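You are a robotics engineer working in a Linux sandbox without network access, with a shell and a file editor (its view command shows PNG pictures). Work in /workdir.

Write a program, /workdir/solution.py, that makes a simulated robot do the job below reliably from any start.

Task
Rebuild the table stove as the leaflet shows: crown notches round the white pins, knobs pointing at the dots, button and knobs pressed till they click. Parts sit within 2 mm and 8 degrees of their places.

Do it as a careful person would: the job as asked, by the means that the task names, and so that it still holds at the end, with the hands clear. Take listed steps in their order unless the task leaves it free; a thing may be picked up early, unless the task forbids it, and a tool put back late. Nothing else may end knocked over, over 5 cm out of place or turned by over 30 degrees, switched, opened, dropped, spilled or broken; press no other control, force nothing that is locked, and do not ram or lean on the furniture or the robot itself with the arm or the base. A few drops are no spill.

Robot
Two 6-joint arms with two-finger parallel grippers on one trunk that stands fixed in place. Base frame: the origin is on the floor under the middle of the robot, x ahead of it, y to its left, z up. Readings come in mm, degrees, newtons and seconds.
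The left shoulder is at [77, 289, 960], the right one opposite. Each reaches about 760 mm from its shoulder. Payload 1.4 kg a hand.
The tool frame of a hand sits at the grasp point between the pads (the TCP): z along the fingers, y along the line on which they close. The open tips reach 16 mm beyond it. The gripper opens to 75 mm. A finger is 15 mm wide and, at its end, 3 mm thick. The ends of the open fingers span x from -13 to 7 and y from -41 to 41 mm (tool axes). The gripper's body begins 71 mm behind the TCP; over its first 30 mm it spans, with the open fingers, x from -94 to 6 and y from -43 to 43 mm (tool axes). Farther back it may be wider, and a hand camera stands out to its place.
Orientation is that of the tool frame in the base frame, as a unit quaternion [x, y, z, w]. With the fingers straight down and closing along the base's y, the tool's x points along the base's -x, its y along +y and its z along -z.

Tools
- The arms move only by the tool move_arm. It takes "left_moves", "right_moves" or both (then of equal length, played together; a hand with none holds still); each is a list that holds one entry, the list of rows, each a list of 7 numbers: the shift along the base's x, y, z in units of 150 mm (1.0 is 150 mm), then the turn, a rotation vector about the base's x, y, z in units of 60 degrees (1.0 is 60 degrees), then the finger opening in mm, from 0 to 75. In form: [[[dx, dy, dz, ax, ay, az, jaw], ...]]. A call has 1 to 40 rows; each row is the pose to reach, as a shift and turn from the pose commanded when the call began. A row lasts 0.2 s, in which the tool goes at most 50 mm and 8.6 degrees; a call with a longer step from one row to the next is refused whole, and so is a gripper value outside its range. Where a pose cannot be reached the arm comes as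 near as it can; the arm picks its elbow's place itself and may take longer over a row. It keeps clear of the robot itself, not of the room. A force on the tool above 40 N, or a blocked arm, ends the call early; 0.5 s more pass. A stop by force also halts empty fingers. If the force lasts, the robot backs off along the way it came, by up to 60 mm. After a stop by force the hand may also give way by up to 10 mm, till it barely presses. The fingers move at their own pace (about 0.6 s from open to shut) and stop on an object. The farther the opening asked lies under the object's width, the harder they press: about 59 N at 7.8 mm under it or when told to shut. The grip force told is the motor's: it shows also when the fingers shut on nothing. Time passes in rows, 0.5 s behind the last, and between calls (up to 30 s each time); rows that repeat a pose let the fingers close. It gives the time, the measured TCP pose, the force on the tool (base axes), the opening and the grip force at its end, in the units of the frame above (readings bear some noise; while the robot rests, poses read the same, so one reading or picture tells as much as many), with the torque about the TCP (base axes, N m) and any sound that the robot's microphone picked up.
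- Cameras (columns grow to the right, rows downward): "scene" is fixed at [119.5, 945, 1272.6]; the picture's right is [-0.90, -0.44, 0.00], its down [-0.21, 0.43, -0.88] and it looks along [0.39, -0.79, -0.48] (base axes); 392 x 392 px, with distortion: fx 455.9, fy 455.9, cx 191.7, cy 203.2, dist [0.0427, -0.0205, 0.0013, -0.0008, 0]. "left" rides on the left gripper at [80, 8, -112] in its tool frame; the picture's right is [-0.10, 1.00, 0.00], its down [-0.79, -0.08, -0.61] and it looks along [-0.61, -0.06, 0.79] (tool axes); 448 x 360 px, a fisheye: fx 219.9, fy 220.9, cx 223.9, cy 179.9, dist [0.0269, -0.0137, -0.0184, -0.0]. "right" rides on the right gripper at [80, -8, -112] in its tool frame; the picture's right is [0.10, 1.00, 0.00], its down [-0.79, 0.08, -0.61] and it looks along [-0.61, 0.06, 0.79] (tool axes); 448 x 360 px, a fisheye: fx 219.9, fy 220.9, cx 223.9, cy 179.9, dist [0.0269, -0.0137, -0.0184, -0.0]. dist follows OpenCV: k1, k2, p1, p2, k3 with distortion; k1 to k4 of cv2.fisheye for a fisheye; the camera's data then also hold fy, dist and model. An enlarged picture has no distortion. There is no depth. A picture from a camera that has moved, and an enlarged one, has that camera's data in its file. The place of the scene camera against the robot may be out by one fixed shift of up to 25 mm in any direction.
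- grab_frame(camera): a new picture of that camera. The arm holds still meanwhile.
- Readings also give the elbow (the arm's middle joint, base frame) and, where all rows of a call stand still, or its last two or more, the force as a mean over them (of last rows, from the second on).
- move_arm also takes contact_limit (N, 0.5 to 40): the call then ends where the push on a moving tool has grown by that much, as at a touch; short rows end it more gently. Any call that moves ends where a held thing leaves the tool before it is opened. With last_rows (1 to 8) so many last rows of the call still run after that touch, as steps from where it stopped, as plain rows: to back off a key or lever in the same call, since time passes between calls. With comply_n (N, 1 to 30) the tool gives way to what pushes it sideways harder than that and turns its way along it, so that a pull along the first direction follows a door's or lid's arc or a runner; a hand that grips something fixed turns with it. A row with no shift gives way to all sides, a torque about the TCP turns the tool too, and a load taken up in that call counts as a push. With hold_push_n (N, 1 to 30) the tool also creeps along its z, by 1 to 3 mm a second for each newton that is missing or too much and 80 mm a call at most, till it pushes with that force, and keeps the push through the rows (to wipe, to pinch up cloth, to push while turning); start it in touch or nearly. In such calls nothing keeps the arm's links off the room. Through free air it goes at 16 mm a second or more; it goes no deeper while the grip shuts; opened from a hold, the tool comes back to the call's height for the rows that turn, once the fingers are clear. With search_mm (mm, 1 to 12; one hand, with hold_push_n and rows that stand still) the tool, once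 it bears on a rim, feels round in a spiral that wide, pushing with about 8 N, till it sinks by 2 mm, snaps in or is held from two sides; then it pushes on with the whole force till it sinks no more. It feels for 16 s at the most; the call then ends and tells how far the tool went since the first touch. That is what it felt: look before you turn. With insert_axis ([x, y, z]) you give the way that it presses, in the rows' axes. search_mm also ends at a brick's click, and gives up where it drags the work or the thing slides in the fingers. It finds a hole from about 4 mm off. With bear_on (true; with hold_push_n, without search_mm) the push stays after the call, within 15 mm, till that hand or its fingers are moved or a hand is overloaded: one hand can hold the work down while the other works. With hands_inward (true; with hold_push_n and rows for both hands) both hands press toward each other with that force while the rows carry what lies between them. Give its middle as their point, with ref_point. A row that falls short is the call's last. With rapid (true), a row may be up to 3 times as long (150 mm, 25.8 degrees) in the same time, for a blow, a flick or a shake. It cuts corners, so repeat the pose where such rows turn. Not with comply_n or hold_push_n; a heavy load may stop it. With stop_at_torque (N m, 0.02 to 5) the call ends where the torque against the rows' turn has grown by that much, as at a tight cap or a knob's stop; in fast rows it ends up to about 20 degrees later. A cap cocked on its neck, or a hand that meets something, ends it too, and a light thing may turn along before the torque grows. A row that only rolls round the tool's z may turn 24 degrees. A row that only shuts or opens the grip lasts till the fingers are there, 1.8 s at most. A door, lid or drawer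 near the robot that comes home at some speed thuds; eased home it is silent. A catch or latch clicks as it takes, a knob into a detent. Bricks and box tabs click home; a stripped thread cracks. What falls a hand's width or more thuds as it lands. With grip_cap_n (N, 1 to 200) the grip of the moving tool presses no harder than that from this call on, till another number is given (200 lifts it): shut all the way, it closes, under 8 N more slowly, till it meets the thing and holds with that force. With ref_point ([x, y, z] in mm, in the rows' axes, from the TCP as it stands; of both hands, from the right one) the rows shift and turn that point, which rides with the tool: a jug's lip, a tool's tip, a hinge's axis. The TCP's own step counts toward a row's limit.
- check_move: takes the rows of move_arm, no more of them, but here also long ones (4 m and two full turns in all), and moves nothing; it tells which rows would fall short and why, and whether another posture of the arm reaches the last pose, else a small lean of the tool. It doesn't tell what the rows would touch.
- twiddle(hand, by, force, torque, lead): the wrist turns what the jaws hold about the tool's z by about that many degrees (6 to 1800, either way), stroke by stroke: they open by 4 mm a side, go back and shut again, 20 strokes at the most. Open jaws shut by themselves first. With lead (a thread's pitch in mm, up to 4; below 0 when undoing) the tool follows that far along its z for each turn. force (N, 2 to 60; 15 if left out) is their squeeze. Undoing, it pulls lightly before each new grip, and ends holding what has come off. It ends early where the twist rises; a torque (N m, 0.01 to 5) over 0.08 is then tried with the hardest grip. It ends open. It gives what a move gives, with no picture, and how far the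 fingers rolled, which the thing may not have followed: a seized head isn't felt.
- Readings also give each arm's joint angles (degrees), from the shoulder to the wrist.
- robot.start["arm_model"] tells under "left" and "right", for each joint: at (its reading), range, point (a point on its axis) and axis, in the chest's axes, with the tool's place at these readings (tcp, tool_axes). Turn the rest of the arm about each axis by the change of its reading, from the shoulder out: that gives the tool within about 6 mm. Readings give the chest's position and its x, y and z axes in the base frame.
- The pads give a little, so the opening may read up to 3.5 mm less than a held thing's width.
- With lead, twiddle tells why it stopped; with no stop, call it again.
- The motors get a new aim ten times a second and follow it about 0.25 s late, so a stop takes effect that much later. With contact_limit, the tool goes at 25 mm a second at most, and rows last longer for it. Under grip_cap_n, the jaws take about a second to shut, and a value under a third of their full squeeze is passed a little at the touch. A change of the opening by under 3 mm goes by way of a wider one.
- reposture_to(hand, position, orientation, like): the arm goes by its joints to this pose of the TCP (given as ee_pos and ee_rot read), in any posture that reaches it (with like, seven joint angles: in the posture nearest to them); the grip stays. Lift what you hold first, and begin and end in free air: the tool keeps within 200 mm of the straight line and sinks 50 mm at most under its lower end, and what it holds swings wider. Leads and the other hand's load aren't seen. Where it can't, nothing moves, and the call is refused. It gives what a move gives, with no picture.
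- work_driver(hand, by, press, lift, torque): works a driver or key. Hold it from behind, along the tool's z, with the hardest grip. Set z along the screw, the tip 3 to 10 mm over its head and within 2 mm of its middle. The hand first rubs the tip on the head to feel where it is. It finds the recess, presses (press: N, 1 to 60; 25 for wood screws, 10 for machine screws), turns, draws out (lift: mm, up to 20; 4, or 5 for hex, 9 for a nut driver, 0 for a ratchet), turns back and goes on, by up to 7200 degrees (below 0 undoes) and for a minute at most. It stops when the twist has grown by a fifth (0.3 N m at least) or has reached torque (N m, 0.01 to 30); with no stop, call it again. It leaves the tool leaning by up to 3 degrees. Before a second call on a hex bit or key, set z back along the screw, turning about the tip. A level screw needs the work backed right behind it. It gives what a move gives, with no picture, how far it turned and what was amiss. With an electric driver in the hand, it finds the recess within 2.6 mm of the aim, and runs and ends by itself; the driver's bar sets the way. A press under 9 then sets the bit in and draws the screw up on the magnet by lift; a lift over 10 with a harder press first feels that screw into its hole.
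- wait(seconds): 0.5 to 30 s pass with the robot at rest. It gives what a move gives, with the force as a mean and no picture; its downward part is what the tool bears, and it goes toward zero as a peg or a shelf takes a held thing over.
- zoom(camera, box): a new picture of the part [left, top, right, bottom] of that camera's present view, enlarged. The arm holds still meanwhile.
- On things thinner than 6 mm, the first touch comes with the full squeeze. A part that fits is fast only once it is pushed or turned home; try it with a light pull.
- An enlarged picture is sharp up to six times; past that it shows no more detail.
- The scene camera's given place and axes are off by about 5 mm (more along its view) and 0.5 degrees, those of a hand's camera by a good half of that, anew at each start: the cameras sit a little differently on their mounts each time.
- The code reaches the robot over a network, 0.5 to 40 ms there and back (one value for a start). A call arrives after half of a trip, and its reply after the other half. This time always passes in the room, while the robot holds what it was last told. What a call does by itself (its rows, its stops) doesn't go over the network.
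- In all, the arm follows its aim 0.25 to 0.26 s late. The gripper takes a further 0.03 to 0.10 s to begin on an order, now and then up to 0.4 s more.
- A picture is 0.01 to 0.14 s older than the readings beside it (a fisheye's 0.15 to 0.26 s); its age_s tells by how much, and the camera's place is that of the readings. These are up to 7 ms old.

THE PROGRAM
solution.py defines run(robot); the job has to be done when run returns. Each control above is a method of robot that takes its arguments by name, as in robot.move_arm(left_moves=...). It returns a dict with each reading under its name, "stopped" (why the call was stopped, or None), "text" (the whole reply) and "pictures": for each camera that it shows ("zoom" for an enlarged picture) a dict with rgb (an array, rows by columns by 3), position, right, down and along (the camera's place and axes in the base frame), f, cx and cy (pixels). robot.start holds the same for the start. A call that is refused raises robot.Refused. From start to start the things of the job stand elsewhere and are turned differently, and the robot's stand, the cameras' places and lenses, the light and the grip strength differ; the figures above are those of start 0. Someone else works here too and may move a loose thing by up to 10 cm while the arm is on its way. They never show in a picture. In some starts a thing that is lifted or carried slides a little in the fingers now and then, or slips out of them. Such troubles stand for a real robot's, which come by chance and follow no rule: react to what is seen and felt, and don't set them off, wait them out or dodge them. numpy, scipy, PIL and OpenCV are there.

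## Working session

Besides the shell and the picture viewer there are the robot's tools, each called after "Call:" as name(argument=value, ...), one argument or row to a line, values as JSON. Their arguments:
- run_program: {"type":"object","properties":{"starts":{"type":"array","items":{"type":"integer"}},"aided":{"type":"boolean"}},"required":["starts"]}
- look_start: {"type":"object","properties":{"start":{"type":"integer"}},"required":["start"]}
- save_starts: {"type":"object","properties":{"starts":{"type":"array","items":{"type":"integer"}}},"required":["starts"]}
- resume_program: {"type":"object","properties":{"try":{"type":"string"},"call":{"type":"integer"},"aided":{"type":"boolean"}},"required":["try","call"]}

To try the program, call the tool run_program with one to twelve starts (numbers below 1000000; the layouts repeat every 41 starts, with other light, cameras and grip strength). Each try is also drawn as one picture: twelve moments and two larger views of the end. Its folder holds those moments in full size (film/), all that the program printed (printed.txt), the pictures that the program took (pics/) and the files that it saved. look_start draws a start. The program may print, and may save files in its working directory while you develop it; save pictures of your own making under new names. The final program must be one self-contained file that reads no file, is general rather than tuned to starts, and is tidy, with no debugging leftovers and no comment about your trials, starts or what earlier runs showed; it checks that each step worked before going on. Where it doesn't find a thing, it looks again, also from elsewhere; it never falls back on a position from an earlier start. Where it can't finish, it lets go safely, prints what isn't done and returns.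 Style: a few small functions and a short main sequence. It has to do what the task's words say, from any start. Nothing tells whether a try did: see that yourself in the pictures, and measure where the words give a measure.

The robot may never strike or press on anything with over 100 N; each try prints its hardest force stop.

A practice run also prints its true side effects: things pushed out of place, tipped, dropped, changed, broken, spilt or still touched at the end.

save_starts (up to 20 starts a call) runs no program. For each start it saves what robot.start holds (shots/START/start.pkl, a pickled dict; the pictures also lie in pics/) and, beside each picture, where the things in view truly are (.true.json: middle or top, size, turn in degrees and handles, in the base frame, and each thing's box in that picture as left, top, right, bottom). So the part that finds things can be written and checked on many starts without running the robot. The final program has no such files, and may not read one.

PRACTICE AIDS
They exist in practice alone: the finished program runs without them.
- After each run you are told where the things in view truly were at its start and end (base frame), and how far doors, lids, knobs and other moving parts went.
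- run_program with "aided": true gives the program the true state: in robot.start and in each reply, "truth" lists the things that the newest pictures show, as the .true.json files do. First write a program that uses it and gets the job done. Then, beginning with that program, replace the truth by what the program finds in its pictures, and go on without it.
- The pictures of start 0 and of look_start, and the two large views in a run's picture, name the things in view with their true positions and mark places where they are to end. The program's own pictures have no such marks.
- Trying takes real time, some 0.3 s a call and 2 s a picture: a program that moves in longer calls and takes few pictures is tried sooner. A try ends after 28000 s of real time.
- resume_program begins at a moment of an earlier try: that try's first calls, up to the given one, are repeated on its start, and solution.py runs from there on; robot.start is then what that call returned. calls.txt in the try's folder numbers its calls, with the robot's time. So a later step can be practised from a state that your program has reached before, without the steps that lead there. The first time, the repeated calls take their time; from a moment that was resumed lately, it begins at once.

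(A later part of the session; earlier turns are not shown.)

```bash
cd /workdir; cat src/s8_bench.py src/s9a_plan.py
```

```text
# ---------------------------------------------------------------- what stands where

@dataclass(eq=False)
class Seat:
    kind: Kind
    pose: np.ndarray    # in the stove's frame
    depth: float        # how far the part sinks from its first touch


@dataclass(eq=False)
class Part:
    kind: Kind
    pose: np.ndarray
    seat: Seat = None


class Bench:
    """All that is known of the table. Only one arm works at a time; the other is parked."""

    def __init__(self, arms, stove, large_side):
        self.arms, self.stove, self.large_side = arms, stove, large_side
        self.home = apply(stove, STOVE_MIDDLE)
        self.boards, self.pegs, self.parts, self.mishaps = [], [], [], []
        self.working, self.lost_at, self.stove_doubted = None, None, False
        self.lookouts = {arm: lookouts(arm, self.terrain(), 20000) for arm in arms}

    def seats(self):
        """The seats in the leaflet's order; within a step the farthest comes first."""
        burners = self.large_side * BURNER_Y, -self.large_side * BURNER_Y
        steps = [[Seat(kind, shift(0, y, height), depth) for kind, y in zip(kinds, burners)]
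                 for kinds, height, depth in ((CROWNS, 1.85, 12), (RINGS, 23, 4.5), (CAPS, 28.6, 5.5), ([SUPPORT] * 2, 0.2, 5))]
        steps.append([Seat(kind, shift(STEM_X, y, 1), 10) for kind, y in ((BUTTON, 0), (KNOB, BURNER_Y), (KNOB, -BURNER_Y))])
        return [seat for step in steps for seat in sorted(step, key=lambda seat: -(self.stove @ seat.pose)[0, 3])]

    def loose(self, kind):
        return [part for part in self.parts if part.kind is kind and not part.seat]

    def forget(self, part):
        self.parts.remove(part)
        self.lost_at = part.pose[:3, 3]

    def missing(self):
        return [kind for kind in KINDS if sum(part.kind is kind for part in self.parts) < kind.count]

    def built(self):
        """Shape and pose, in the stove's frame, of the stove and of all that is fitted to it."""
        return [(STOVE_SHAPES[self.large_side], np.eye(4))] + [(part.kind.shape, part.seat.pose) for part in self.parts if part.seat]

    def ground(self):
        """The heights of the flat tops on which a part can lie."""
        return Terrain(self.boards + [apply(self.stove, STOVE_BOX)]).heights

    def terrain(self, without=None, floor=TABLE):
        things = [(shape, self.stove @ pose) for shape, pose in self.built()]
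        things += [(part.kind.shape, part.pose) for part in self.parts if not part.seat and part is not without]
        hulls = [apply(pose, hull) for shape, pose in things for hull in shape.hulls]
        room = surroundings(*self.home[:2], parts=[(*part.pose[:2, 3], part.kind.shape.radius) for part in self.parts if not part.seat])
        return Terrain(hulls + self.pegs + room + [apply(self.stove, GAS_INLET)], np.maximum(self.ground(), floor))

    def use(self, arm):
        if self.working not in (None, arm):
            park(self.working, self.terrain(floor=830))
        self.working = arm


# ---------------------------------------------------------------- finding the parts

RADII = (9, 12, 16, 21, 26, 64)


def sight(arm, tools, spots, terrain):
    """For each tool pose, which of the spots its camera shows well: near, steeply, past the fingers and unhidden."""
    cameras = tools @ arm.lens
    x, y, z = np.moveaxis(apply(inv(cameras), spots), -1, 0)
    i, j = np.nonzero((abs(x) < 0.66 * z) & (y < -0.15 * z) & (y > -0.85 * z))
    eyes = cameras[i, :3, 3]
    good = (norm(eyes - spots[j], axis=1) < np.minimum(430, (eyes - spots[j])[:, 2] / 0.7)) & unhidden(spots[j], eyes, terrain)
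    shown = np.zeros(x.shape, np.float32)
    shown[i[good], j[good]] = 1
    return shown


def unhidden(spots, eye, terrain):
    return np.all([terrain.depth(spots + part * (eye - spots), 2) < 0 for part in (0, 0.05, 0.1, 0.17, 0.27, 0.4, 0.6)], 0)


def flatten(view, places, terrain):
    """The picture's colours at the cells of the map, and which cells it shows."""
    pixels = view.project(places).astype(np.float32)
    shown = cv2.remap(view.clear, pixels, None, cv2.INTER_NEAREST) > 0
    shown[shown] = unhidden(places[shown] + [0, 0, 1], view.eye, terrain)
    return cv2.remap(view.tones, pixels, None, cv2.INTER_LINEAR, borderMode=cv2.BORDER_REPLICATE), shown


def cell_offsets(count):
    """The cells round a middle one, in mm, as complex numbers."""
    return 2 * (np.arange(-count, count + 1)[:, None] + 1j * np.arange(-count, count + 1))


def roundness(tones, shown):
    """For each of the radii, how much of a circle of edges there is round each cell."""
    dx, dy = (cv2.Sobel(tones, -1, *order) / (8 * np.sqrt(tones + 8)) for order in ((0, 1), (1, 0)))
    edges = np.square(dx + 1j * dy).sum(2) * shown
    edges /= abs(edges) + 0.25
    layers = []
    for radius in RADII:
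        z = cell_offsets(int(0.6 * radius) + 3)
        ring = np.exp(2j * np.angle(z) - 0.5 * ((abs(z) - radius) / min(1 + 0.08 * radius, 3.5)) ** 2)
        layers.append((cv2.filter2D(edges.real, -1, ring.real) + cv2.filter2D(edges.imag, -1, ring.imag)) / abs(ring).sum())
    return np.array(layers)


def scan(bench, area):
    """Photographs an area of the map from above, with postures that vary from call to call."""
    terrain, places = bench.terrain(), Terrain.places(bench.ground() + 12)
    spots = places[::15, ::15][area[::15, ::15]]
    spots, views = spots[terrain.depth(spots, 6) < 0], []
    for arm in sorted(bench.arms, key=lambda arm: arm is not bench.working):
        chosen = RANDOM.permutation(len(bench.lookouts[arm][0]))[:4000]
        joints, tools = (array[chosen] for array in bench.lookouts[arm])
        shown = sight(arm, tools, spots, terrain)
        wanted = np.where((spots[:, 1] * arm.foot[1] > 0) | (arm is not bench.working and bool(views)), 1, 0.1)
        while (shown @ wanted).max() >= min(4, 0.1 * len(spots) + 1):
            best = (shown @ wanted * (1 - abs(joints - arm.joints).max(1) / 600)).argmax()
            bench.use(arm)
            arm.travel(tools[best], bench.terrain(floor=830))
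            views.append(arm.look(np.vstack([spots[shown[best] > 0] + corner for corner in block(-30, 30, -30, 30, 0)])))
            left = shown[best] == 0
            spots, shown, wanted = spots[left], shown[:, left], wanted[left]
    return views


def find_boards(bench, views):
    """Puts the two wooden boards, with the pegs of the wider one, on the map."""
    wood, nearness = np.zeros((2,) + Terrain.SIZE, np.float32)
    terrain, places, z = bench.terrain(), Terrain.places(BOARD), cell_offsets(100)
    for view in views:
        tones, shown = flatten(view, places, terrain)
        near = shown * (view.eye[2] - BOARD) / norm(places - view.eye, axis=2) ** 2
        redness = np.clip(25 * (tones[..., 0] - tones[..., 1]) / (tones[..., 0] + tones[..., 1] + 10), -1, 1)
        wood, nearness = np.where(near > nearness, redness, wood), np.maximum(near, nearness)
    for x, y, pegs in ((145, 110, ((76, 19), (-76, 14))), (160, 85, ())):
        matches = []
        for yaw in range(-14, 15):
            turned = z * np.exp(-1j * np.radians(yaw))
            outside = np.maximum(abs(turned.real) - x, abs(turned.imag) - y)
            match = cv2.filter2D(wood, -1, np.clip(-outside / 2, -1, 1) * (abs(outside) < 24), borderType=cv2.BORDER_CONSTANT)
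            matches.append((match.max(), shift(*places.reshape(-1, 3)[match.argmax()]) @ turn("z", yaw)))
        pose = max(matches, key=lambda match: match[0])[1]
        bench.boards.append(apply(pose, block(-x, x, -y, y, 0)))
        bench.pegs += [apply(pose, circle(0, offset, 7.5, radius)) for offset, radius in pegs]
        cv2.fillConvexPoly(wood, Terrain.cells(bench.boards[-1])[:, ::-1].copy(), 0)


def attitudes(kind):
    """The ways in which a part may lie, each with its middle over the origin and its lowest point at no height."""
    tilts = [(0, 1), (8, 6)] if kind is SUPPORT else [(0, 1), (11, 6), (21, 11), (31, 15)] + [(90, 24)] * (kind in (KNOB, BUTTON))
    poses = np.array([turn("z", way) @ turn("y", tilt) @ turn("z", spin - way) for tilt, count in tilts
                      for way in np.arange(count) * 360 / count for spin in np.arange(0, 90 if kind is SUPPORT else 1, 7.5)])
    x, y, _ = apply(poses, kind.shape.middle).T
    return shift(-x, -y, -apply(poses, kind.shape.points)[..., 2].min(1)) @ poses


def best_fit(view, kind, poses, play, tries=8):
    """The best fit of a part that lies within play of one of these poses. In doubt it is taken to lie level."""
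    def merit(fit):
        return fit.score - 0.1 * (lean(fit.pose) > 5)

    ranked, fits = search(view, kind.shape, poses, play), []
    for pose in [pose for pose in ranked if lean(pose) < 4][:1] + ranked[:tries]:
        fits.append(close_in(view, kind.shape, pose, (6, 6, kind.spin_leeway, 6, 6, 4)))
        if merit(fits[-1]) > 0.74:
            break
    return max(fits, key=merit)


def headed(view, kind, fit, least):
    """The fit, turned to where the picture shows the part's notch or pointer, if it shows that clearly enough."""
    pose, clarity = spun(view, kind.shape, fit.pose) if kind.turns == 1 else (None, -1)
    return refine(view, kind.shape, pose, (4, 3, 2, 2), (5,) * 6) if clarity >= least else fit


def identify(bench, view, spot, kinds):
    """The new part, of one of these kinds, that a picture shows near a spot on the ground; or None."""
    found = []
    for kind in kinds:
        fit = headed(view, kind, best_fit(view, kind, shift(*spot) @ attitudes(kind), 24), 0)
        middle, lowest = apply(fit.pose, kind.shape.middle), apply(fit.pose, kind.shape.points)[:, 2].min()
        free = all(norm(apply(part.pose, part.kind.shape.middle) - middle) > 20 for part in bench.parts)
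        if fit.score > 0.42 and fit.seen > 0.6 and abs(lowest - spot[2]) < 14 and free:
            evidence = (fit.score - 0.35) * len(kind.shape.edges(apply(inv(fit.pose), view.eye))) ** 0.5
            found.append((evidence, Part(kind, fit.pose)))
    return max(found, key=lambda entry: entry[0], default=(0, None))[1]


def close_up(bench, spot, radius, avoid=()):
    """A picture of a spot from above, if possible not from near the eyes to avoid."""
    options, terrain = [], bench.terrain()
    for arm in bench.arms:
        joints, tools = bench.lookouts[arm]
        eyes = (tools @ arm.lens)[:, :3, 3]
        costs = view_costs(arm, tools, spot, 250) + abs(joints - arm.joints).max(1) / 30 + 3 * (arm is not bench.working)
        costs += 20 * ~unhidden(spot + [0, 0, 25], eyes, terrain) + sum(8 * np.exp(-(norm(eyes - eye, axis=1) / 100) ** 2) for eye in avoid)
        options.append((costs.min(), arm, tools[costs.argmin()]))
    _, arm, tool = min(options, key=lambda option: option[0])
    bench.use(arm)
    arm.travel(tool, bench.terrain(floor=830))
    return arm.look(np.vstack([circle(*spot + [0, 0, z], radius) for z in (0, 0.5 * radius)]))


def gather(bench, views, area):
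    """Takes a closer look at the roundest things in these pictures, till no part is missing."""
    ground, terrain = bench.ground(), bench.terrain()
    places = Terrain.places(ground)
    rounds = np.max([np.zeros((len(RADII),) + Terrain.SIZE)] + [roundness(*flatten(view, places + [0, 0, 14], terrain)) for view in views], 0)
    rounds *= area * np.where(terrain.heights > ground + 1, 0.6, 1)
    looked = np.zeros(Terrain.SIZE, bool)
    for _ in range(30):
        sizes = [k for k, radius in enumerate(RADII) if any((kind is SUPPORT) == (radius > 40) for kind in bench.missing())]
        taken = bench.terrain().widened[6] > terrain.widened[6]
        merits = rounds[sizes] * ~looked * ~taken
        if not sizes or merits.max() < 0.33:
            return
        size, i, j = np.unravel_index(merits.argmax(), merits.shape)
        large = RADII[sizes[size]] > 40
        spot = places[i, j]
        part = identify(bench, close_up(bench, spot, 95 if large else 48), spot, [kind for kind in bench.missing() if (kind is SUPPORT) == large])
        bench.parts += [part] if part else []
        looked |= norm(places[..., :2] - spot[:2], axis=2) < 18


def table_area(bench, middle=None):
    """The cells in which a part may lie: on the table and within reach, and near the middle if one is given."""
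    places = Terrain.places(0)
    x, y, _ = np.moveaxis(places, -1, 0)
    area = (x > bench.home[0] - 260) & (y < 730) & (np.hypot(x - 60, abs(y) - 300) < 750)
    return area if middle is None else area & (np.hypot(x - middle[0], y - middle[1]) < 150)


def survey(bench):
    area = table_area(bench) & (bench.ground() < STOVE_TOP)
    views = scan(bench, area)
    find_boards(bench, views)
    gather(bench, views, area)


def look_again(bench, middle):
    """Searches for what is missing: first round the middle, if one is given, and then all over the table."""
    for area in [table_area(bench, middle)] * (middle is not None) + [table_area(bench)]:
        if bench.missing():
            gather(bench, scan(bench, area), area)


# ---------------------------------------------------------------- choosing grips and stops

AZIMUTHS = np.arange(5, 360, 10)
NEVER = 1000.0


@dataclass
class Leg:
    """One move of a part: to its "seat", or to a place where it can be gripped better, as a "stop" or by a "drag"."""
    cost: float
    way: str = None
    arm: Arm = None
    part: Part = None
    grip: np.ndarray = None     # the tool's pose in the part's frame
    goal: np.ndarray = None


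def grips(kind):
    """Tool poses in a part's frame, by azimuth and by variant: the tilt and, for a support, the corner that is held."""
    tilts = [-45, -35, -25, -15, -7, 0, 7, 15, 22, 29, 35, 40, 44, 48, 52, 56, 64]
    tilts += [-62, 75, -75, 90, -90, 105, -105, 120, -120] * (kind in (KNOB, BUTTON))
    offsets, tilts = np.reshape(np.meshgrid([60, -60] if kind is SUPPORT else [0], tilts), (2, -1))
    return turn("z", AZIMUTHS[:, None]) @ shift(offsets, 0, kind.waist) @ turn("y", 180 - tilts) @ shift(-3, 0, -12)


def opening(kind):
    return kind.width + (16 if kind is SUPPORT else 10)


def hover(kind):
    return 80 if kind is SUPPORT else 55


def clearance_costs(bench, tools, gaps, terrain):
    """How near the hand comes to other things in these poses, how far it leans, and whether it has failed there."""
    tips = apply(tools, np.vstack([hand_points(gap)[:14] for gap in gaps]))
    rest = apply(tools, hand_points(max(gaps))[14:])
    costs = np.square(2 * np.clip(terrain.depth(tips, 2).max(-1) + 1.5, 0, None)) + 0.4 * np.clip(terrain.depth(tips, 6).max(-1), 0, 5)
    costs += np.square(np.clip(terrain.depth(rest, 6).max(-1) + 6, 0, None)) + 0.1 * np.clip(terrain.depth(rest, 16).max(-1) + 15, 0, 30)
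    costs += np.square((180 - lean(tools)) / 35) + 2 * np.square(lean(tools @ turn("y", 148)) / 75) ** 2
    for tool in bench.mishaps:
        costs += 5 * np.exp(-np.square((tools - tool)[..., :3, :] / [0.5, 0.5, 0.5, 30]).sum((-1, -2)))
    return np.where(costs < 40, costs, NEVER)


def reach_costs(arm, kind, tools):
    leeway = np.minimum(arm.leeway(tools), arm.leeway(raised(tools, hover(kind))))
    return np.where(leeway > 1.5, 6 * np.exp(-np.maximum(leeway, 0) / 5), NEVER)


def grip_costs(bench, kind, pose, terrain):
    """What each grip costs on a part at this pose, by arm, by a turn of the part in steps of 10 degrees, and by grip."""
    tools = pose @ grips(kind)
    costs = clearance_costs(bench, tools, (kind.width, opening(kind)), terrain)
    costs = costs + np.array([reach_costs(arm, kind, tools) for arm in bench.arms])
    costs = np.stack([np.roll(costs, -steps, 1) for steps in range(36)], 1).astype(np.float32)
    return costs + NEVER * (kind is SUPPORT and AZIMUTHS[:, None] % 90 != 45)


def free_spots(bench, kind, terrain):
    """Some places, well apart, where the ground is flat and clear for a part."""
    ground, room = bench.ground(), disc(kind.shape.radius + 9)
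    flat = cv2.dilate(terrain.heights, room) - cv2.erode(ground, room) < 1
    places = Terrain.places(ground)[::10, ::10][flat[::10, ::10]]
    places = places[(places[:, 0] > bench.boards[0][:, 0].min()) & (places[:, 0] < 620) & (places[:, 1] > -380) & (places[:, 1] < 560)]
    spots = []
    for place in sorted(places, key=lambda place: np.hypot(place[0] - 330, place[1])):
        if all(norm(place - spot) > 38 + 0.12 * abs(place[1]) for spot in spots):
            spots.append(place)
    return spots[:40]


def resting(bench, part):
    """A part's pose with the small error of its height taken out."""
    points = apply(part.pose, part.kind.shape.points)
    sunk = (bench.ground()[tuple(Terrain.cells(points).T)] - points[:, 2]).max()
    return raised(part.pose, sunk) if abs(sunk) < 8 and lean(part.pose) < 3 else part.pose


def drags(bench, part, terrain):
    """Legs that slide a part a short way under the shut fingertips. Each cost includes the best grip after it."""
    kind, pose = part.kind, resting(bench, part)
    points, middle = apply(pose, kind.shape.points), apply(pose, kind.shape.middle)
    hands = (turn("z", AZIMUTHS[:, None, None]) @ turn("y", 180 - np.array([[0], [20], [40], [48], [54], [60]]))
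             @ turn("z", np.arange(-90, 91, 45)) @ shift(-3, 0, -16)).reshape(-1, 4, 4)
    for way in np.c_[cos(AZIMUTHS[::3]), sin(AZIMUTHS[::3]), np.zeros(12)]:
        touch = middle - way * (kind.shape.radius - 3 if kind in RINGS else 0.3 * kind.shape.height)
        touch[2] = points[np.argsort(norm(points[:, :2] - touch[:2], axis=1))[:12], 2].max()
        blocked = [terrain.depth(points + length * way, 2).max() > max(terrain.depth(points, 2).max(), 0) + 2 for length in range(5, 46, 5)]
        move, tools = shift(*way * 5 * np.argmax(blocked + [True]) * 0.8), shift(*touch) @ hands
        if norm(move[:3, 3]) > 10:
            costs = np.max([clearance_costs(bench, ends, (0,), terrain) + [reach_costs(arm, kind, ends) for arm in bench.arms]
                            for ends in (tools, move @ tools)], 0)
            k, best = np.unravel_index(costs.argmin(), costs.shape)
            cost = costs.min() + grip_costs(bench, kind, move @ pose, terrain).min()
            yield Leg(cost, "drag", bench.arms[k], part, inv(pose) @ tools[best], move @ pose)


def plan(bench, part, seat):
    """The first leg of the cheapest way to bring a part to its seat."""
    kind, terrain = part.kind, bench.terrain(without=part)
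    start = grip_costs(bench, kind, resting(bench, part), terrain)[:, :1]

    def leg(way, goal, costs):
        k, steps, *grip = np.unravel_index((start + costs).argmin(), costs.shape)
        return Leg((start + costs).min(), way, bench.arms[k], part, grips(kind)[tuple(grip)], goal @ turn("z", 10 * steps))

    def onward(costs, end):
        return costs + 3 + (costs + end).min((0, 2, 3), keepdims=True)

    seated = grip_costs(bench, kind, bench.stove @ seat.pose, terrain)
    seated += NEVER * (np.arange(36) * kind.turns % 36 > 0)[:, None, None]
    lying = lean(part.pose) > 50
    legs = [Leg(NEVER) if lying else leg("seat", bench.stove @ seat.pose, seated)]
    if legs[0].cost > start.min() + seated.min() + 4:
        stops = [(shift(*spot), grip_costs(bench, kind, shift(*spot), terrain)) for spot in free_spots(bench, kind, terrain)]
        legs += [leg("stop", pose, onward(costs, seated.min(1, keepdims=True))) for pose, costs in stops]
        if lying and stops:
            upright = np.min([costs.min((1, 2), keepdims=True) for _, costs in stops], 0) + seated.min() + 5
            turned = [raised(pose, kind.width / 2) @ turn("z", yaw) @ turn("y", 90) @ shift(*-kind.shape.middle)
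                      for pose, _ in stops[:12] for yaw in range(0, 360, 45)]
            legs += [leg("stop", pose, onward(grip_costs(bench, kind, pose, terrain), upright)) for pose in turned]
    if min(leg.cost for leg in legs) > seated.min() + 22 and kind is not SUPPORT:
        legs += [replace(leg, cost=leg.cost + seated.min() + 10) for leg in drags(bench, part, terrain)]
    return min(legs, key=lambda leg: leg.cost)
```

```bash
cd /workdir; cat src/s9b_act.py; cat dev/dbg0.py; cat dev/build.sh; cat dev/t20.py; cat dev/ut.py
```

```text
# ---------------------------------------------------------------- measuring from close by

class Mishap(Exception):
    """A step went wrong in a way that a new look and a new plan may mend."""


def outline(kind, pose, margin):
    """Points round a part, for aiming the camera."""
    return apply(pose, np.vstack([circle(0, 0, z, kind.shape.radius + margin) for z in (-margin / 2, kind.shape.height + margin / 2)]))


def matched(pose, like, turns=0):
    """The pose, turned about its axis by steps of a full turn / turns, or freely, to lie nearest to another."""
    step = 360 / turns if turns else 1e-6
    return pose @ turn("z", step * np.round(heading(inv(pose) @ like) / step))


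def track(view, kind, pose, play, anyhow=False):
    """Fits a part that should lie within play of a pose; with anyhow, it may lie there in another attitude."""
    fit = close_in(view, kind.shape, pose, (4, 4, kind.spin_leeway, 3, 3, 3))
    if fit.score < 0.72:
        tilts = from_twist(np.array([(a, b, 0, 0, 0, 0) for a in (0, -9, 9) for b in (0, -9, 9)], float))
        fit = max(fit, best_fit(view, kind, pose @ tilts, play), key=lambda fit: fit.score)
    if fit.score < 0.6 and anyhow:
        spot = np.r_[apply(pose, kind.shape.middle)[:2], apply(pose, kind.shape.points)[:, 2].min()]
        fit = max(fit, best_fit(view, kind, shift(*spot) @ attitudes(kind), play, 14), key=lambda fit: fit.score)
    fit.pose = matched(fit.pose, pose, kind.turns * (kind.turns > 1))
    return headed(view, kind, fit, 0.2)


def measure_loose(bench, arm, part, play=14):
    """Measures a part that lies before the hand. Raises Mishap, with the part forgotten, if it isn't there."""
    fit = track(arm.look(outline(part.kind, part.pose, play)), part.kind, part.pose, play, anyhow=True)
    if fit.score < 0.42:
        bench.forget(part)
        raise Mishap(f"the {part.kind.name} is not where it lay")
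    part.pose = fit.pose


def holds(arm, kind):
    return arm.jaw == 0 and max(0.5 * kind.shape.height * (kind is not SUPPORT), 1.2) < arm.gap < kind.width + 12


def measure_held(bench, arm, part, held):
    """A held part's pose in the tool frame. Raises Mishap, with the part forgotten, if it has left the fingers."""
    kind, part.pose = part.kind, arm.tool @ held
    if not holds(arm, kind):
        bench.forget(part)
        raise Mishap(f"the {kind.name} has left the fingers")
    view = arm.look(outline(kind, part.pose, 6))
    fit = track(view, kind, part.pose, 6)
    if fit.score < 0.5:
        pivot = arm.tool @ shift(3, 0, 12)
        swung = pivot @ turn("y", np.arange(-60, 61, 10)) @ inv(pivot) @ part.pose
        fit = max(fit, headed(view, kind, best_fit(view, kind, swung, 10), 0.2), key=lambda fit: fit.score)
    if fit.score < 0.3:
        raise Mishap(f"the {kind.name} can't be made out in the fingers")
    return inv(arm.tool) @ fit.pose


def cover(view, kind, pose):
    for hull in kind.shape.hulls[:-1 if kind is SUPPORT else None]:
        view.cover(apply(pose, hull))


def stove_seen(bench, view, seat):
    """The fit of the stove, with all that is on it, round a seat."""
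    shape, fits = Assembly(bench.built(), seat.pose[:3, 3], 220), []
    for play in (3, 6, 12):
        fits.append(close_in(view, shape, search(view, shape, bench.stove[None], play)[0], (0.7, 0.7, 1, 4, 4, 3), bench.stove))
        if fits[-1].score > 0.6:
            break
    return max(fits, key=lambda fit: fit.score)


def find_stove_again(bench):
    """Looks for the stove from above, in case it was pushed."""
    shape, eyes = Assembly(bench.built(), np.zeros(3), 300), []
    for _ in range(2):
        view = close_up(bench, bench.stove[:3, 3], 300, eyes)
        poses = search(view, shape, bench.stove @ turn("z", np.arange(-24, 25, 1.5)), 120)[:3]
        fit = max((close_in(view, shape, pose, (0.7, 0.7, 2, 5, 5, 3)) for pose in poses), key=lambda fit: fit.score)
        if fit.score > 0.4:
            bench.stove = shift(*fit.pose[:2, 3], STOVE_TOP) @ turn("z", heading(fit.pose))
            return
        eyes.append(view.eye)


def seated(bench, arm, part, seat):
    """Measures a part that was let go over its seat. Whether it sits there."""
    kind = part.kind
    fit = track(arm.look(outline(kind, part.pose, 12)), kind, part.pose, 8, anyhow=True)
    view = arm.look(apply(bench.stove @ seat.pose, circle(0, 0, 0, 110)))
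    cover(view, kind, fit.pose)
    goal = stove_seen(bench, view, seat).pose @ seat.pose
    part.pose = fit.pose
    error = to_twist(inv(goal) @ matched(fit.pose, goal, kind.turns))
    off, ray = apply(fit.pose, kind.shape.middle) - apply(goal, kind.shape.middle), unit(view.eye - goal[:3, 3])
    print("   seated?", kind.name, round(fit.score, 2), error, "across %.1f along %.1f" % (norm(np.cross(off, ray)), off @ ray))
    return fit.score > 0.3 and norm(error[:2]) < 5 and abs(error[2]) < 6 and norm(np.cross(off, ray)) < 2 and abs(off @ ray) < 4


# ---------------------------------------------------------------- picking up and setting down

def backed_off(tool, distance):
    """The tool's pose drawn back, as steeply as the plane between its fingers allows."""
    return shift(*distance * unit(np.array([0, 0, 1]) - tool[2, 1] * tool[:3, 1])) @ tool


def lower(arm, target):
    """Slides gently to the target, till it is there or something holds the hand up. Returns by how much it fell short."""
    for _ in range(4):
        height = arm.tool[2, 3]
        arm.slide(target, 4, contact_limit=16)
        if apart(arm.tool, target)[0] < 0.9 or height - arm.tool[2, 3] < 0.5 < arm.tool[2, 3] - target[2, 3] - 1:
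            break
    return arm.tool[2, 3] - target[2, 3]


def let_go(arm, kind):
    arm.set_jaw(max(opening(kind), arm.gap + 8), 2)
    arm.slide(backed_off(arm.tool, hover(kind)))


def approach(bench, leg, jaw):
    """Brings the hand over a part, and measures the part from there."""
    arm, part, planned = leg.arm, leg.part, leg.part.pose
    bench.use(arm)
    arm.jaw = jaw
    above = raised if leg.way == "drag" else backed_off
    if not arm.travel(above(part.pose @ leg.grip, hover(part.kind)), bench.terrain()):
        bench.mishaps.append(part.pose @ leg.grip)
        raise Mishap(f"the hand didn't get to the {part.kind.name}")
    measure_loose(bench, arm, part)
    distance, turned = apart(part.pose, planned)
    if distance > 9 or turned > 7:
        raise Mishap(f"the {part.kind.name} lies otherwise than planned")


def pick(bench, leg):
    """Grips and lifts a part. Returns its pose in the tool frame."""
    arm, part, kind = leg.arm, leg.part, leg.part.kind
    approach(bench, leg, opening(kind))
    arm.settle(backed_off(part.pose @ leg.grip, 24))
    if kind is not SUPPORT:
        measure_loose(bench, arm, part)
    target = part.pose @ leg.grip
    arm.settle(backed_off(target, 21))
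    if lower(arm, target) < 2.5:
        arm.set_jaw(0)
    if not holds(arm, kind):
        bench.mishaps.append(target)
        let_go(arm, kind)
        raise Mishap(f"the fingers missed the {kind.name}")
    held = inv(arm.tool) @ part.pose
    arm.slide(raised(arm.tool, hover(kind)))
    return held


def drag(bench, leg):
    """Slides a part along under the shut fingertips."""
    arm, part = leg.arm, leg.part
    move = shift(*(leg.goal - part.pose)[:2, 3], 0)
    approach(bench, leg, 0)
    touch = part.pose @ leg.grip
    arm.settle(raised(touch, 12))
    arm.slide(raised(touch, -7), 3)
    arm.slide(move @ arm.tool, 3)
    arm.slide(raised(arm.tool, hover(part.kind)))
    before, part.pose = part.pose, move @ part.pose
    measure_loose(bench, arm, part, 40)
    if apart(part.pose, before)[0] < 8:
        bench.mishaps.append(touch)
        raise Mishap(f"the {part.kind.name} didn't slide")


def carry(bench, leg, held, height):
    """Takes a held part to some height over its goal. Returns its pose in the tool frame, measured there."""
    arm, part = leg.arm, leg.part
    load = apply(held, part.kind.shape.points[::5])
    arrived = arm.travel(raised(leg.goal, height) @ inv(held), bench.terrain(without=part), load)
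    held = measure_held(bench, arm, part, held)
    if not arrived:
        raise Mishap(f"the hand didn't get there with the {part.kind.name}")
    return held


def set_down(bench, leg, held):
    """Sets a held part down at its goal."""
    arm, part = leg.arm, leg.part
    arm.settle(raised(leg.goal, 8) @ inv(held))
    arm.slide(raised(leg.goal, -4) @ inv(held), 3)
    part.pose = arm.tool @ held
    let_go(arm, part.kind)


def put_back(bench, leg, held, origin):
    """Sets a part that is still held down where it came from."""
    arm, part = leg.arm, leg.part
    arm.slide(raised(arm.tool, 30))
    arm.travel(raised(origin, 45) @ inv(held), bench.terrain(without=part), apply(held, part.kind.shape.points[::5]))
    with suppress(Mishap):
        held = measure_held(bench, arm, part, held)
    set_down(bench, replace(leg, goal=origin), held)


# ---------------------------------------------------------------- fitting parts to the stove

def aim(bench, leg, held, seat):
    """Brings a held part right over its seat. Returns its pose in the tool frame, and the tool's for the seated part."""
    arm, goal = leg.arm, inv(bench.stove) @ leg.goal
    for _ in range(4):
        view = arm.look(apply(bench.stove @ seat.pose, circle(0, 0, 0, 110)))
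        cover(view, seat.kind, arm.tool @ held)
        stove = stove_seen(bench, view, seat)
        if stove.score < 0.3:
            bench.stove_doubted = True
            raise Mishap("the stove is not where it stood")
        target = stove.pose @ goal @ inv(held)
        distance, turned = apart(arm.tool, raised(target, seat.depth + 4))
        if arm.leeway(target) < -1:
            raise Mishap(f"the {seat.kind.name} has turned too far in the fingers")
        arm.settle(raised(target, seat.depth + 4), 8, 0.5)
        if distance < 4 and turned < 2:
            break
        held = measure_held(bench, arm, leg.part, held)
    return held, target


def insert(arm, target, seat):
    """Lowers a part into its seat; where it catches on the rim, tries all round. Whether it went in."""
    for x, y, _ in np.vstack([np.zeros(3), circle(0, 0, 0, 1.7)[::3], circle(0, 0, 0, 3.2)[1::2]]):
        if x or y:
            arm.settle(shift(x, y, seat.depth + 2) @ target, 4, 0.6)
        arm.slide(shift(x, y, seat.depth - 9) @ target, 2.5)
        if arm.tool[2, 3] - target[2, 3] < seat.depth - 3.5:
            return True
    return False


def press(arm, target, seat):
    """Pushes a part home, a knob or the button till it snaps in. Whether that worked."""
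    start, snaps = arm.aim, seat.kind in (KNOB, BUTTON)
    way = arm.tool[2, 3] - target[2, 3]
    for beyond in (4, 9, 16, 24):
        arm.play(raised(start, -np.linspace(0, way + beyond, 6)[1:] if beyond == 4 else -way - np.full(2, beyond)))
        home = "snap" in arm.sounds or "click" in arm.sounds if snaps else arm.tool[2, 3] - target[2, 3] < 1.5
        if home or beyond > 4 and not snaps:
            break
    arm.play(raised(arm.aim, np.full(2, beyond - 2)))
    return home


def fit_part(bench, leg, held, seat):
    """Sets a held part into its seat and checks it there."""
    arm, part = leg.arm, leg.part
    for _ in range(2):
        held, target = aim(bench, leg, held, seat)
        arm.sounds = ""
        if insert(arm, target, seat) and press(arm, target, seat):
            break
        arm.slide(raised(target, seat.depth + 25))
        held = measure_held(bench, arm, part, held)
    else:
        raise Mishap(f"the {part.kind.name} doesn't go in")
    part.pose = arm.tool @ held
    let_go(arm, part.kind)
    if not seated(bench, arm, part, seat):
        raise Mishap(f"the {part.kind.name} doesn't sit right")
    part.seat = seat


def move(bench, leg, seat):
    """Carries out a leg. After a mishap the hand is empty."""
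    if leg.way == "drag":
        return drag(bench, leg)
    held, origin = pick(bench, leg), leg.part.pose
    try:
        if leg.way == "seat":
            fit_part(bench, leg, carry(bench, leg, held, seat.depth + 25), seat)
        else:
            set_down(bench, leg, carry(bench, leg, held, 45))
    except Mishap:
        if holds(leg.arm, seat.kind):
            bench.mishaps.append(leg.goal @ leg.grip)
            put_back(bench, leg, held, origin)
        raise


def fill(bench, seat):
    """Brings a part to this seat, by as many legs and new tries as it takes. Whether that worked."""
    for _ in range(14):
        if bench.stove_doubted:
            bench.stove_doubted = find_stove_again(bench)
        if not bench.loose(seat.kind):
            look_again(bench, bench.lost_at)
        if not bench.loose(seat.kind):
            return False
        leg = min((plan(bench, part, seat) for part in bench.loose(seat.kind)), key=lambda leg: leg.cost)
        if leg.cost >= NEVER:
            bench.forget(bench.loose(seat.kind)[0])
            continue
        try:
            move(bench, leg, seat)
        except Mishap as mishap:
            print("Trying again:", mishap)
        if leg.part.seat:
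            return True
    return False


def run(robot):
    arms = [Arm(robot, "left"), Arm(robot, "right")]
    stove = study_stove(arms)
    if not stove:
        return print("Not done: the stove was not found.")
    bench = Bench(arms, *stove)
    survey(bench)
    build(bench)


def build(bench):
    for seat in bench.seats():
        if not fill(bench, seat):
            print(f"Not done: the {seat.kind.name} and what follows it.")
            break
    bench.use(None)


# ---- development hooks
import pickle, time, traceback, os, re
np.set_printoptions(precision=2, suppress=True, linewidth=170)
LOG=[]; T0=time.time(); LAST={}; CALLS=[0]; BENCH=[]
ALL=open('all.txt','w'); say=print
def P(*a): say('%4d %4.0f'%(CALLS[0],LAST.get('clock',0)),*a,file=ALL,flush=True)
def print(*a):
    P(*a)
    if not str(a[0]).startswith('  '): say(CALLS[0],*a)
def wrap(name,owner=None):
    def deco(f):
        old=getattr(owner,name) if owner else globals()[name]
        new=lambda *a,**k:f(old,*a,**k)
        setattr(owner,name,new) if owner else globals().__setitem__(name,new)
    return deco
class Spy:
    def __init__(s,r): s.r=r; s.start=r.start; s.Refused=r.Refused
    def __getattr__(s,n):
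        def f(**k):
            o=getattr(s.r,n)(**k); CALLS[0]+=1; LAST.update(o); return o
        return f
@wrap('look',Arm)
def _(old,self,points):
    v=old(self,points); v.n=len(LOG); v.tool=self.tool
    LOG.append(dict(kind='look',side=self.side,rgb=v.rgb,f=v.focal,c=v.centre,pose=v.pose.copy(),reading=self.reading.copy(),gap=self.gap,flaws=self.flaws.copy(),mount=self.mount,tool=self.tool,tag=traceback.extract_stack()[-3].name,fits=[],call=CALLS[0])); return v
def extra(r): return ' | '.join(l for l in r['text'].split('\n') if l.strip() and not l.startswith(('left_','right_','chest','clock','left joints','right joints')))[:230]
@wrap('play',Arm)
def _(old,self,readings,**o):
    r=old(self,readings,**o); d=apart(self.reading,readings[-1]); x=extra(r)
    if r['stopped'] or d[0]>12 or 'hold_push_n' in o or re.search('reach|short|sound|click|thud|heard',x): P('  move',self.side[0],{k:v for k,v in o.items() if k!='insert_axis'},np.array(d),'z %.1f'%self.tool[2,3],'F',self.force,x)
    return r
@wrap('find_stove')
def _(old,view,sides=(1,-1)):
    r=old(view,sides)
    if not r: P('no stove in',view.n)
    return r
def note(view,kind,fit): LOG[view.n]['fits'].append((kind.name,fit.pose,fit.score))
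@wrap('track')
def _(old,view,kind,pose,play,**k):
    f=old(view,kind,pose,play,**k); note(view,kind,f); P('  v%d'%view.n,LOG[view.n]['tag'],'%.2f'%f.score,to_twist(inv(pose)@f.pose).round(1)); return f
@wrap('stove_seen')
def _(old,bench,view,seat):
    f=old(bench,view,seat); LOG[view.n]['fits'].append(('stove',f.pose,f.score)); LOG[view.n].update(built=[(p.kind.name,p.seat.pose) for p in bench.parts if p.seat],large=bench.large_side,seat=seat.pose,stove=bench.stove)
    P('  v%d'%view.n,'stove %.2f'%f.score,to_twist(inv(bench.stove@seat.pose)@f.pose@seat.pose).round(1)); return f
@wrap('identify')
def _(old,bench,view,spot,kinds):
    p=old(bench,view,spot,kinds); LOG[view.n]['spot']=spot
    if p: f=refine(view,p.kind.shape,p.pose,(2,),(1,)*6); note(view,p.kind,f)
    P('v%d'%view.n,spot.round(),*((p.kind.name,'%.2f'%f.score,p.pose[:3,3].round(),'tilt %.0f'%lean(p.pose)) if p else ('nothing',))); return p
@wrap('move')
def _(old,bench,leg,seat):
    P('LEG',leg.way,leg.part.kind.name,leg.arm.side,'cost %.1f tilt %.0f'%(leg.cost,180-lean(leg.grip)),leg.part.pose[:3,3].round(),'->',leg.goal[:3,3].round()); old(bench,leg,seat)
@wrap('pick')
def _(old,bench,leg):
    h=old(bench,leg); P('  gap %.1f'%leg.arm.gap,'off',to_twist(leg.grip@h).round(1)); return h
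@wrap('press')
def _(old,arm,target,seat):
    n=CALLS[0]; r=old(arm,target,seat); P('  press',r,'calls',CALLS[0]-n,(arm.tool-target)[:3,3].round(1),'F',arm.force); return r
@wrap('lower')
def _(old,arm,target,*a):
    s=old(arm,target,*a); P('  lower short %.1f'%s,(arm.tool-target)[:2,3].round(1),'F',arm.force); return s
@wrap('insert')
def _(old,arm,target,seat):
    n=CALLS[0]; r=old(arm,target,seat); P('  insert',r,'calls',CALLS[0]-n,(arm.tool-target)[:3,3].round(1),'F',arm.force); return r
def snapshot(b):
    ar=[dict(flaws=a.flaws,jaw=a.jaw,aim=a.aim,mount=a.mount,fisheye={k:(v if k!='rgb' else np.zeros((360,448,0))) for k,v in a.fisheye.items()}) for a in b.arms]
    return dict(kind='state',call=CALLS[0],arms=ar,stove=b.stove,home=b.home,large=b.large_side,boards=list(b.boards),pegs=list(b.pegs),working=b.arms.index(b.working) if b.working else None,
                parts=[(p.kind.name,p.pose,p.seat.pose if p.seat else None) for p in b.parts])
def restore(robot,st):
    arms=[]
    for side,d in zip(('left','right'),st['arms']):
        a=Arm.__new__(Arm); a.robot,a.side=robot,side; a.foot=np.array([60.,300. if side=='left' else -300.,960.]); a.__dict__.update(d); a.sounds=''; arms.append(a)
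        if robot: a.note(robot.start)
        else: a.reading=a.aim; a.gap=a.jaw
    b=Bench(arms,st['stove'],st['large']); b.home,b.boards,b.pegs=st['home'],st['boards'],st['pegs']; b.working=None if st['working'] is None else arms[st['working']]
    K={k.name:k for k in KINDS}; seats=b.seats()
    b.parts=[Part(K[n],p,None if s is None else min((t for t in seats if t.kind is K[n]),key=lambda t:norm(t.pose-s))) for n,p,s in st['parts']]
    return b
@wrap('plan')
def _(old,bench,part,seat):
    LOG.append(snapshot(bench)); return old(bench,part,seat)
@wrap('survey')
def _(old,bench):
    P('stove',bench.home.round(1),'%.1f'%heading(bench.stove),bench.large_side,'c',[a.flaws[16:].round() for a in bench.arms]); old(bench)
RESUME=None
@wrap('run')
def _(old,robot):
    robot=Spy(robot)
    try:
        if RESUME: CALLS[0]=RESUME['call']; build(restore(robot,RESUME))
        else: old(robot)
    except Exception: print(traceback.format_exc()[-900:])
    finally:
        pickle.dump(LOG,open('log.pkl','wb')); print('END calls',CALLS[0],'pics',sum(e['kind']=='look' for e in LOG),'real %.0f cpu %.0f'%(time.time()-T0,time.process_time()))
#!/bin/bash
# usage: build.sh [extra files appended]; makes dev/sol.py (library) and solution.py
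cd /workdir; cat src/s*.py > dev/sol.py; cat src/s*.py "$@" > solution.py
from ut import *
K={k.name:k for k in KINDS}
def show(run,idx,scale=4,size=620,cols=2,raw=True):
    L=load(run); ims=[]
    for i in idx:
        e=L[i]; v=mkview(e); f=[f for f in e['fits'] if f[0]!='stove'][-1]; sh=K[f[0]].shape
        pts=apply(f[1],sh.points)
        if raw: ims.append(crop(cv2.resize(v.rgb[...,::-1],None,fx=scale,fy=scale,interpolation=cv2.INTER_CUBIC),v,pts,scale,size))
        ims.append(crop(draw(v,sh,f[1],scale),v,pts,scale,size))
    mont(ims,'/workdir/v/m.png',cols)
if __name__=='__main__': show(sys.argv[1],list(map(int,sys.argv[2:])),cols=4,size=450)
def both(run,idx,cols=3,scale=1.4):
    L=load(run); ims=[]
    for i in idx:
        e=L[i]; v=mkview(e); im=cv2.resize(v.rgb[...,::-1],None,fx=scale,fy=scale,interpolation=cv2.INTER_CUBIC)
        for f in e['fits']:
            if f[0]=='stove':
                sh=Assembly([(STOVE_SHAPES[e['large']],np.eye(4))]+[(K[n].shape,p) for n,p in e['built']],e['seat'][:3,3],130); im=draw(v,sh,f[1],scale,(0,255,0),im)
            else: im=draw(v,K[f[0]].shape,f[1],scale,im=im)
        ims.append(im)
    mont(ims,'/workdir/v/m.png',cols,1,[str(i) for i in idx])
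from sol import *
import pickle,sys,time,glob
from mont import mont
np.set_printoptions(precision=2, suppress=True, linewidth=170)
def load(run): return pickle.load(open(f'/workdir/runs/{run}/log.pkl','rb'))
def mkview(e,pose=None):
    v=View(dict(rgb=e['rgb'],f=e['f'],cx=e['c'][0],cy=e['c'][1]),e['pose'] if pose is None else pose)
    tool=v.pose@inv(e['pose'])@e['tool']
    for h in finger_hulls(e['gap']): v.cover(apply(tool,h))
    return v
def draw(v,shape,pose,scale=2,col=(255,0,255),im=None):
    if im is None: im=cv2.resize(v.rgb[...,::-1],None,fx=scale,fy=scale,interpolation=cv2.INTER_CUBIC)
    px=v.project(apply(pose,shape.edges(apply(inv(pose),v.eye))[:,:3]))
    for u in px[v.shows(px)]:
        u=np.round((u+.5)*scale-.5).astype(int); im[u[1]-(scale>1.5):u[1]+1+(scale>1.5),u[0]-(scale>1.5):u[0]+1+(scale>1.5)]=col
        if scale<=1.5: pass
    return im
def crop(im,v,pts,scale,size=600):
    px=(v.project(pts)+.5)*scale; c=(px.min(0)+px.max(0))/2; h=max((px.max(0)-px.min(0)).max()/2*1.1,20)
    return cv2.resize(cv2.getRectSubPix(im,(int(2*h),int(2*h)),tuple(np.round(c).tolist())),(size,size),interpolation=cv2.INTER_NEAREST if 2*h<size else cv2.INTER_AREA)
```

```bash
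cd /workdir; dev/build.sh dev/dbg0.py; python3 -c "import solution"; rm -f all.txt
```

```text
(no output)
```

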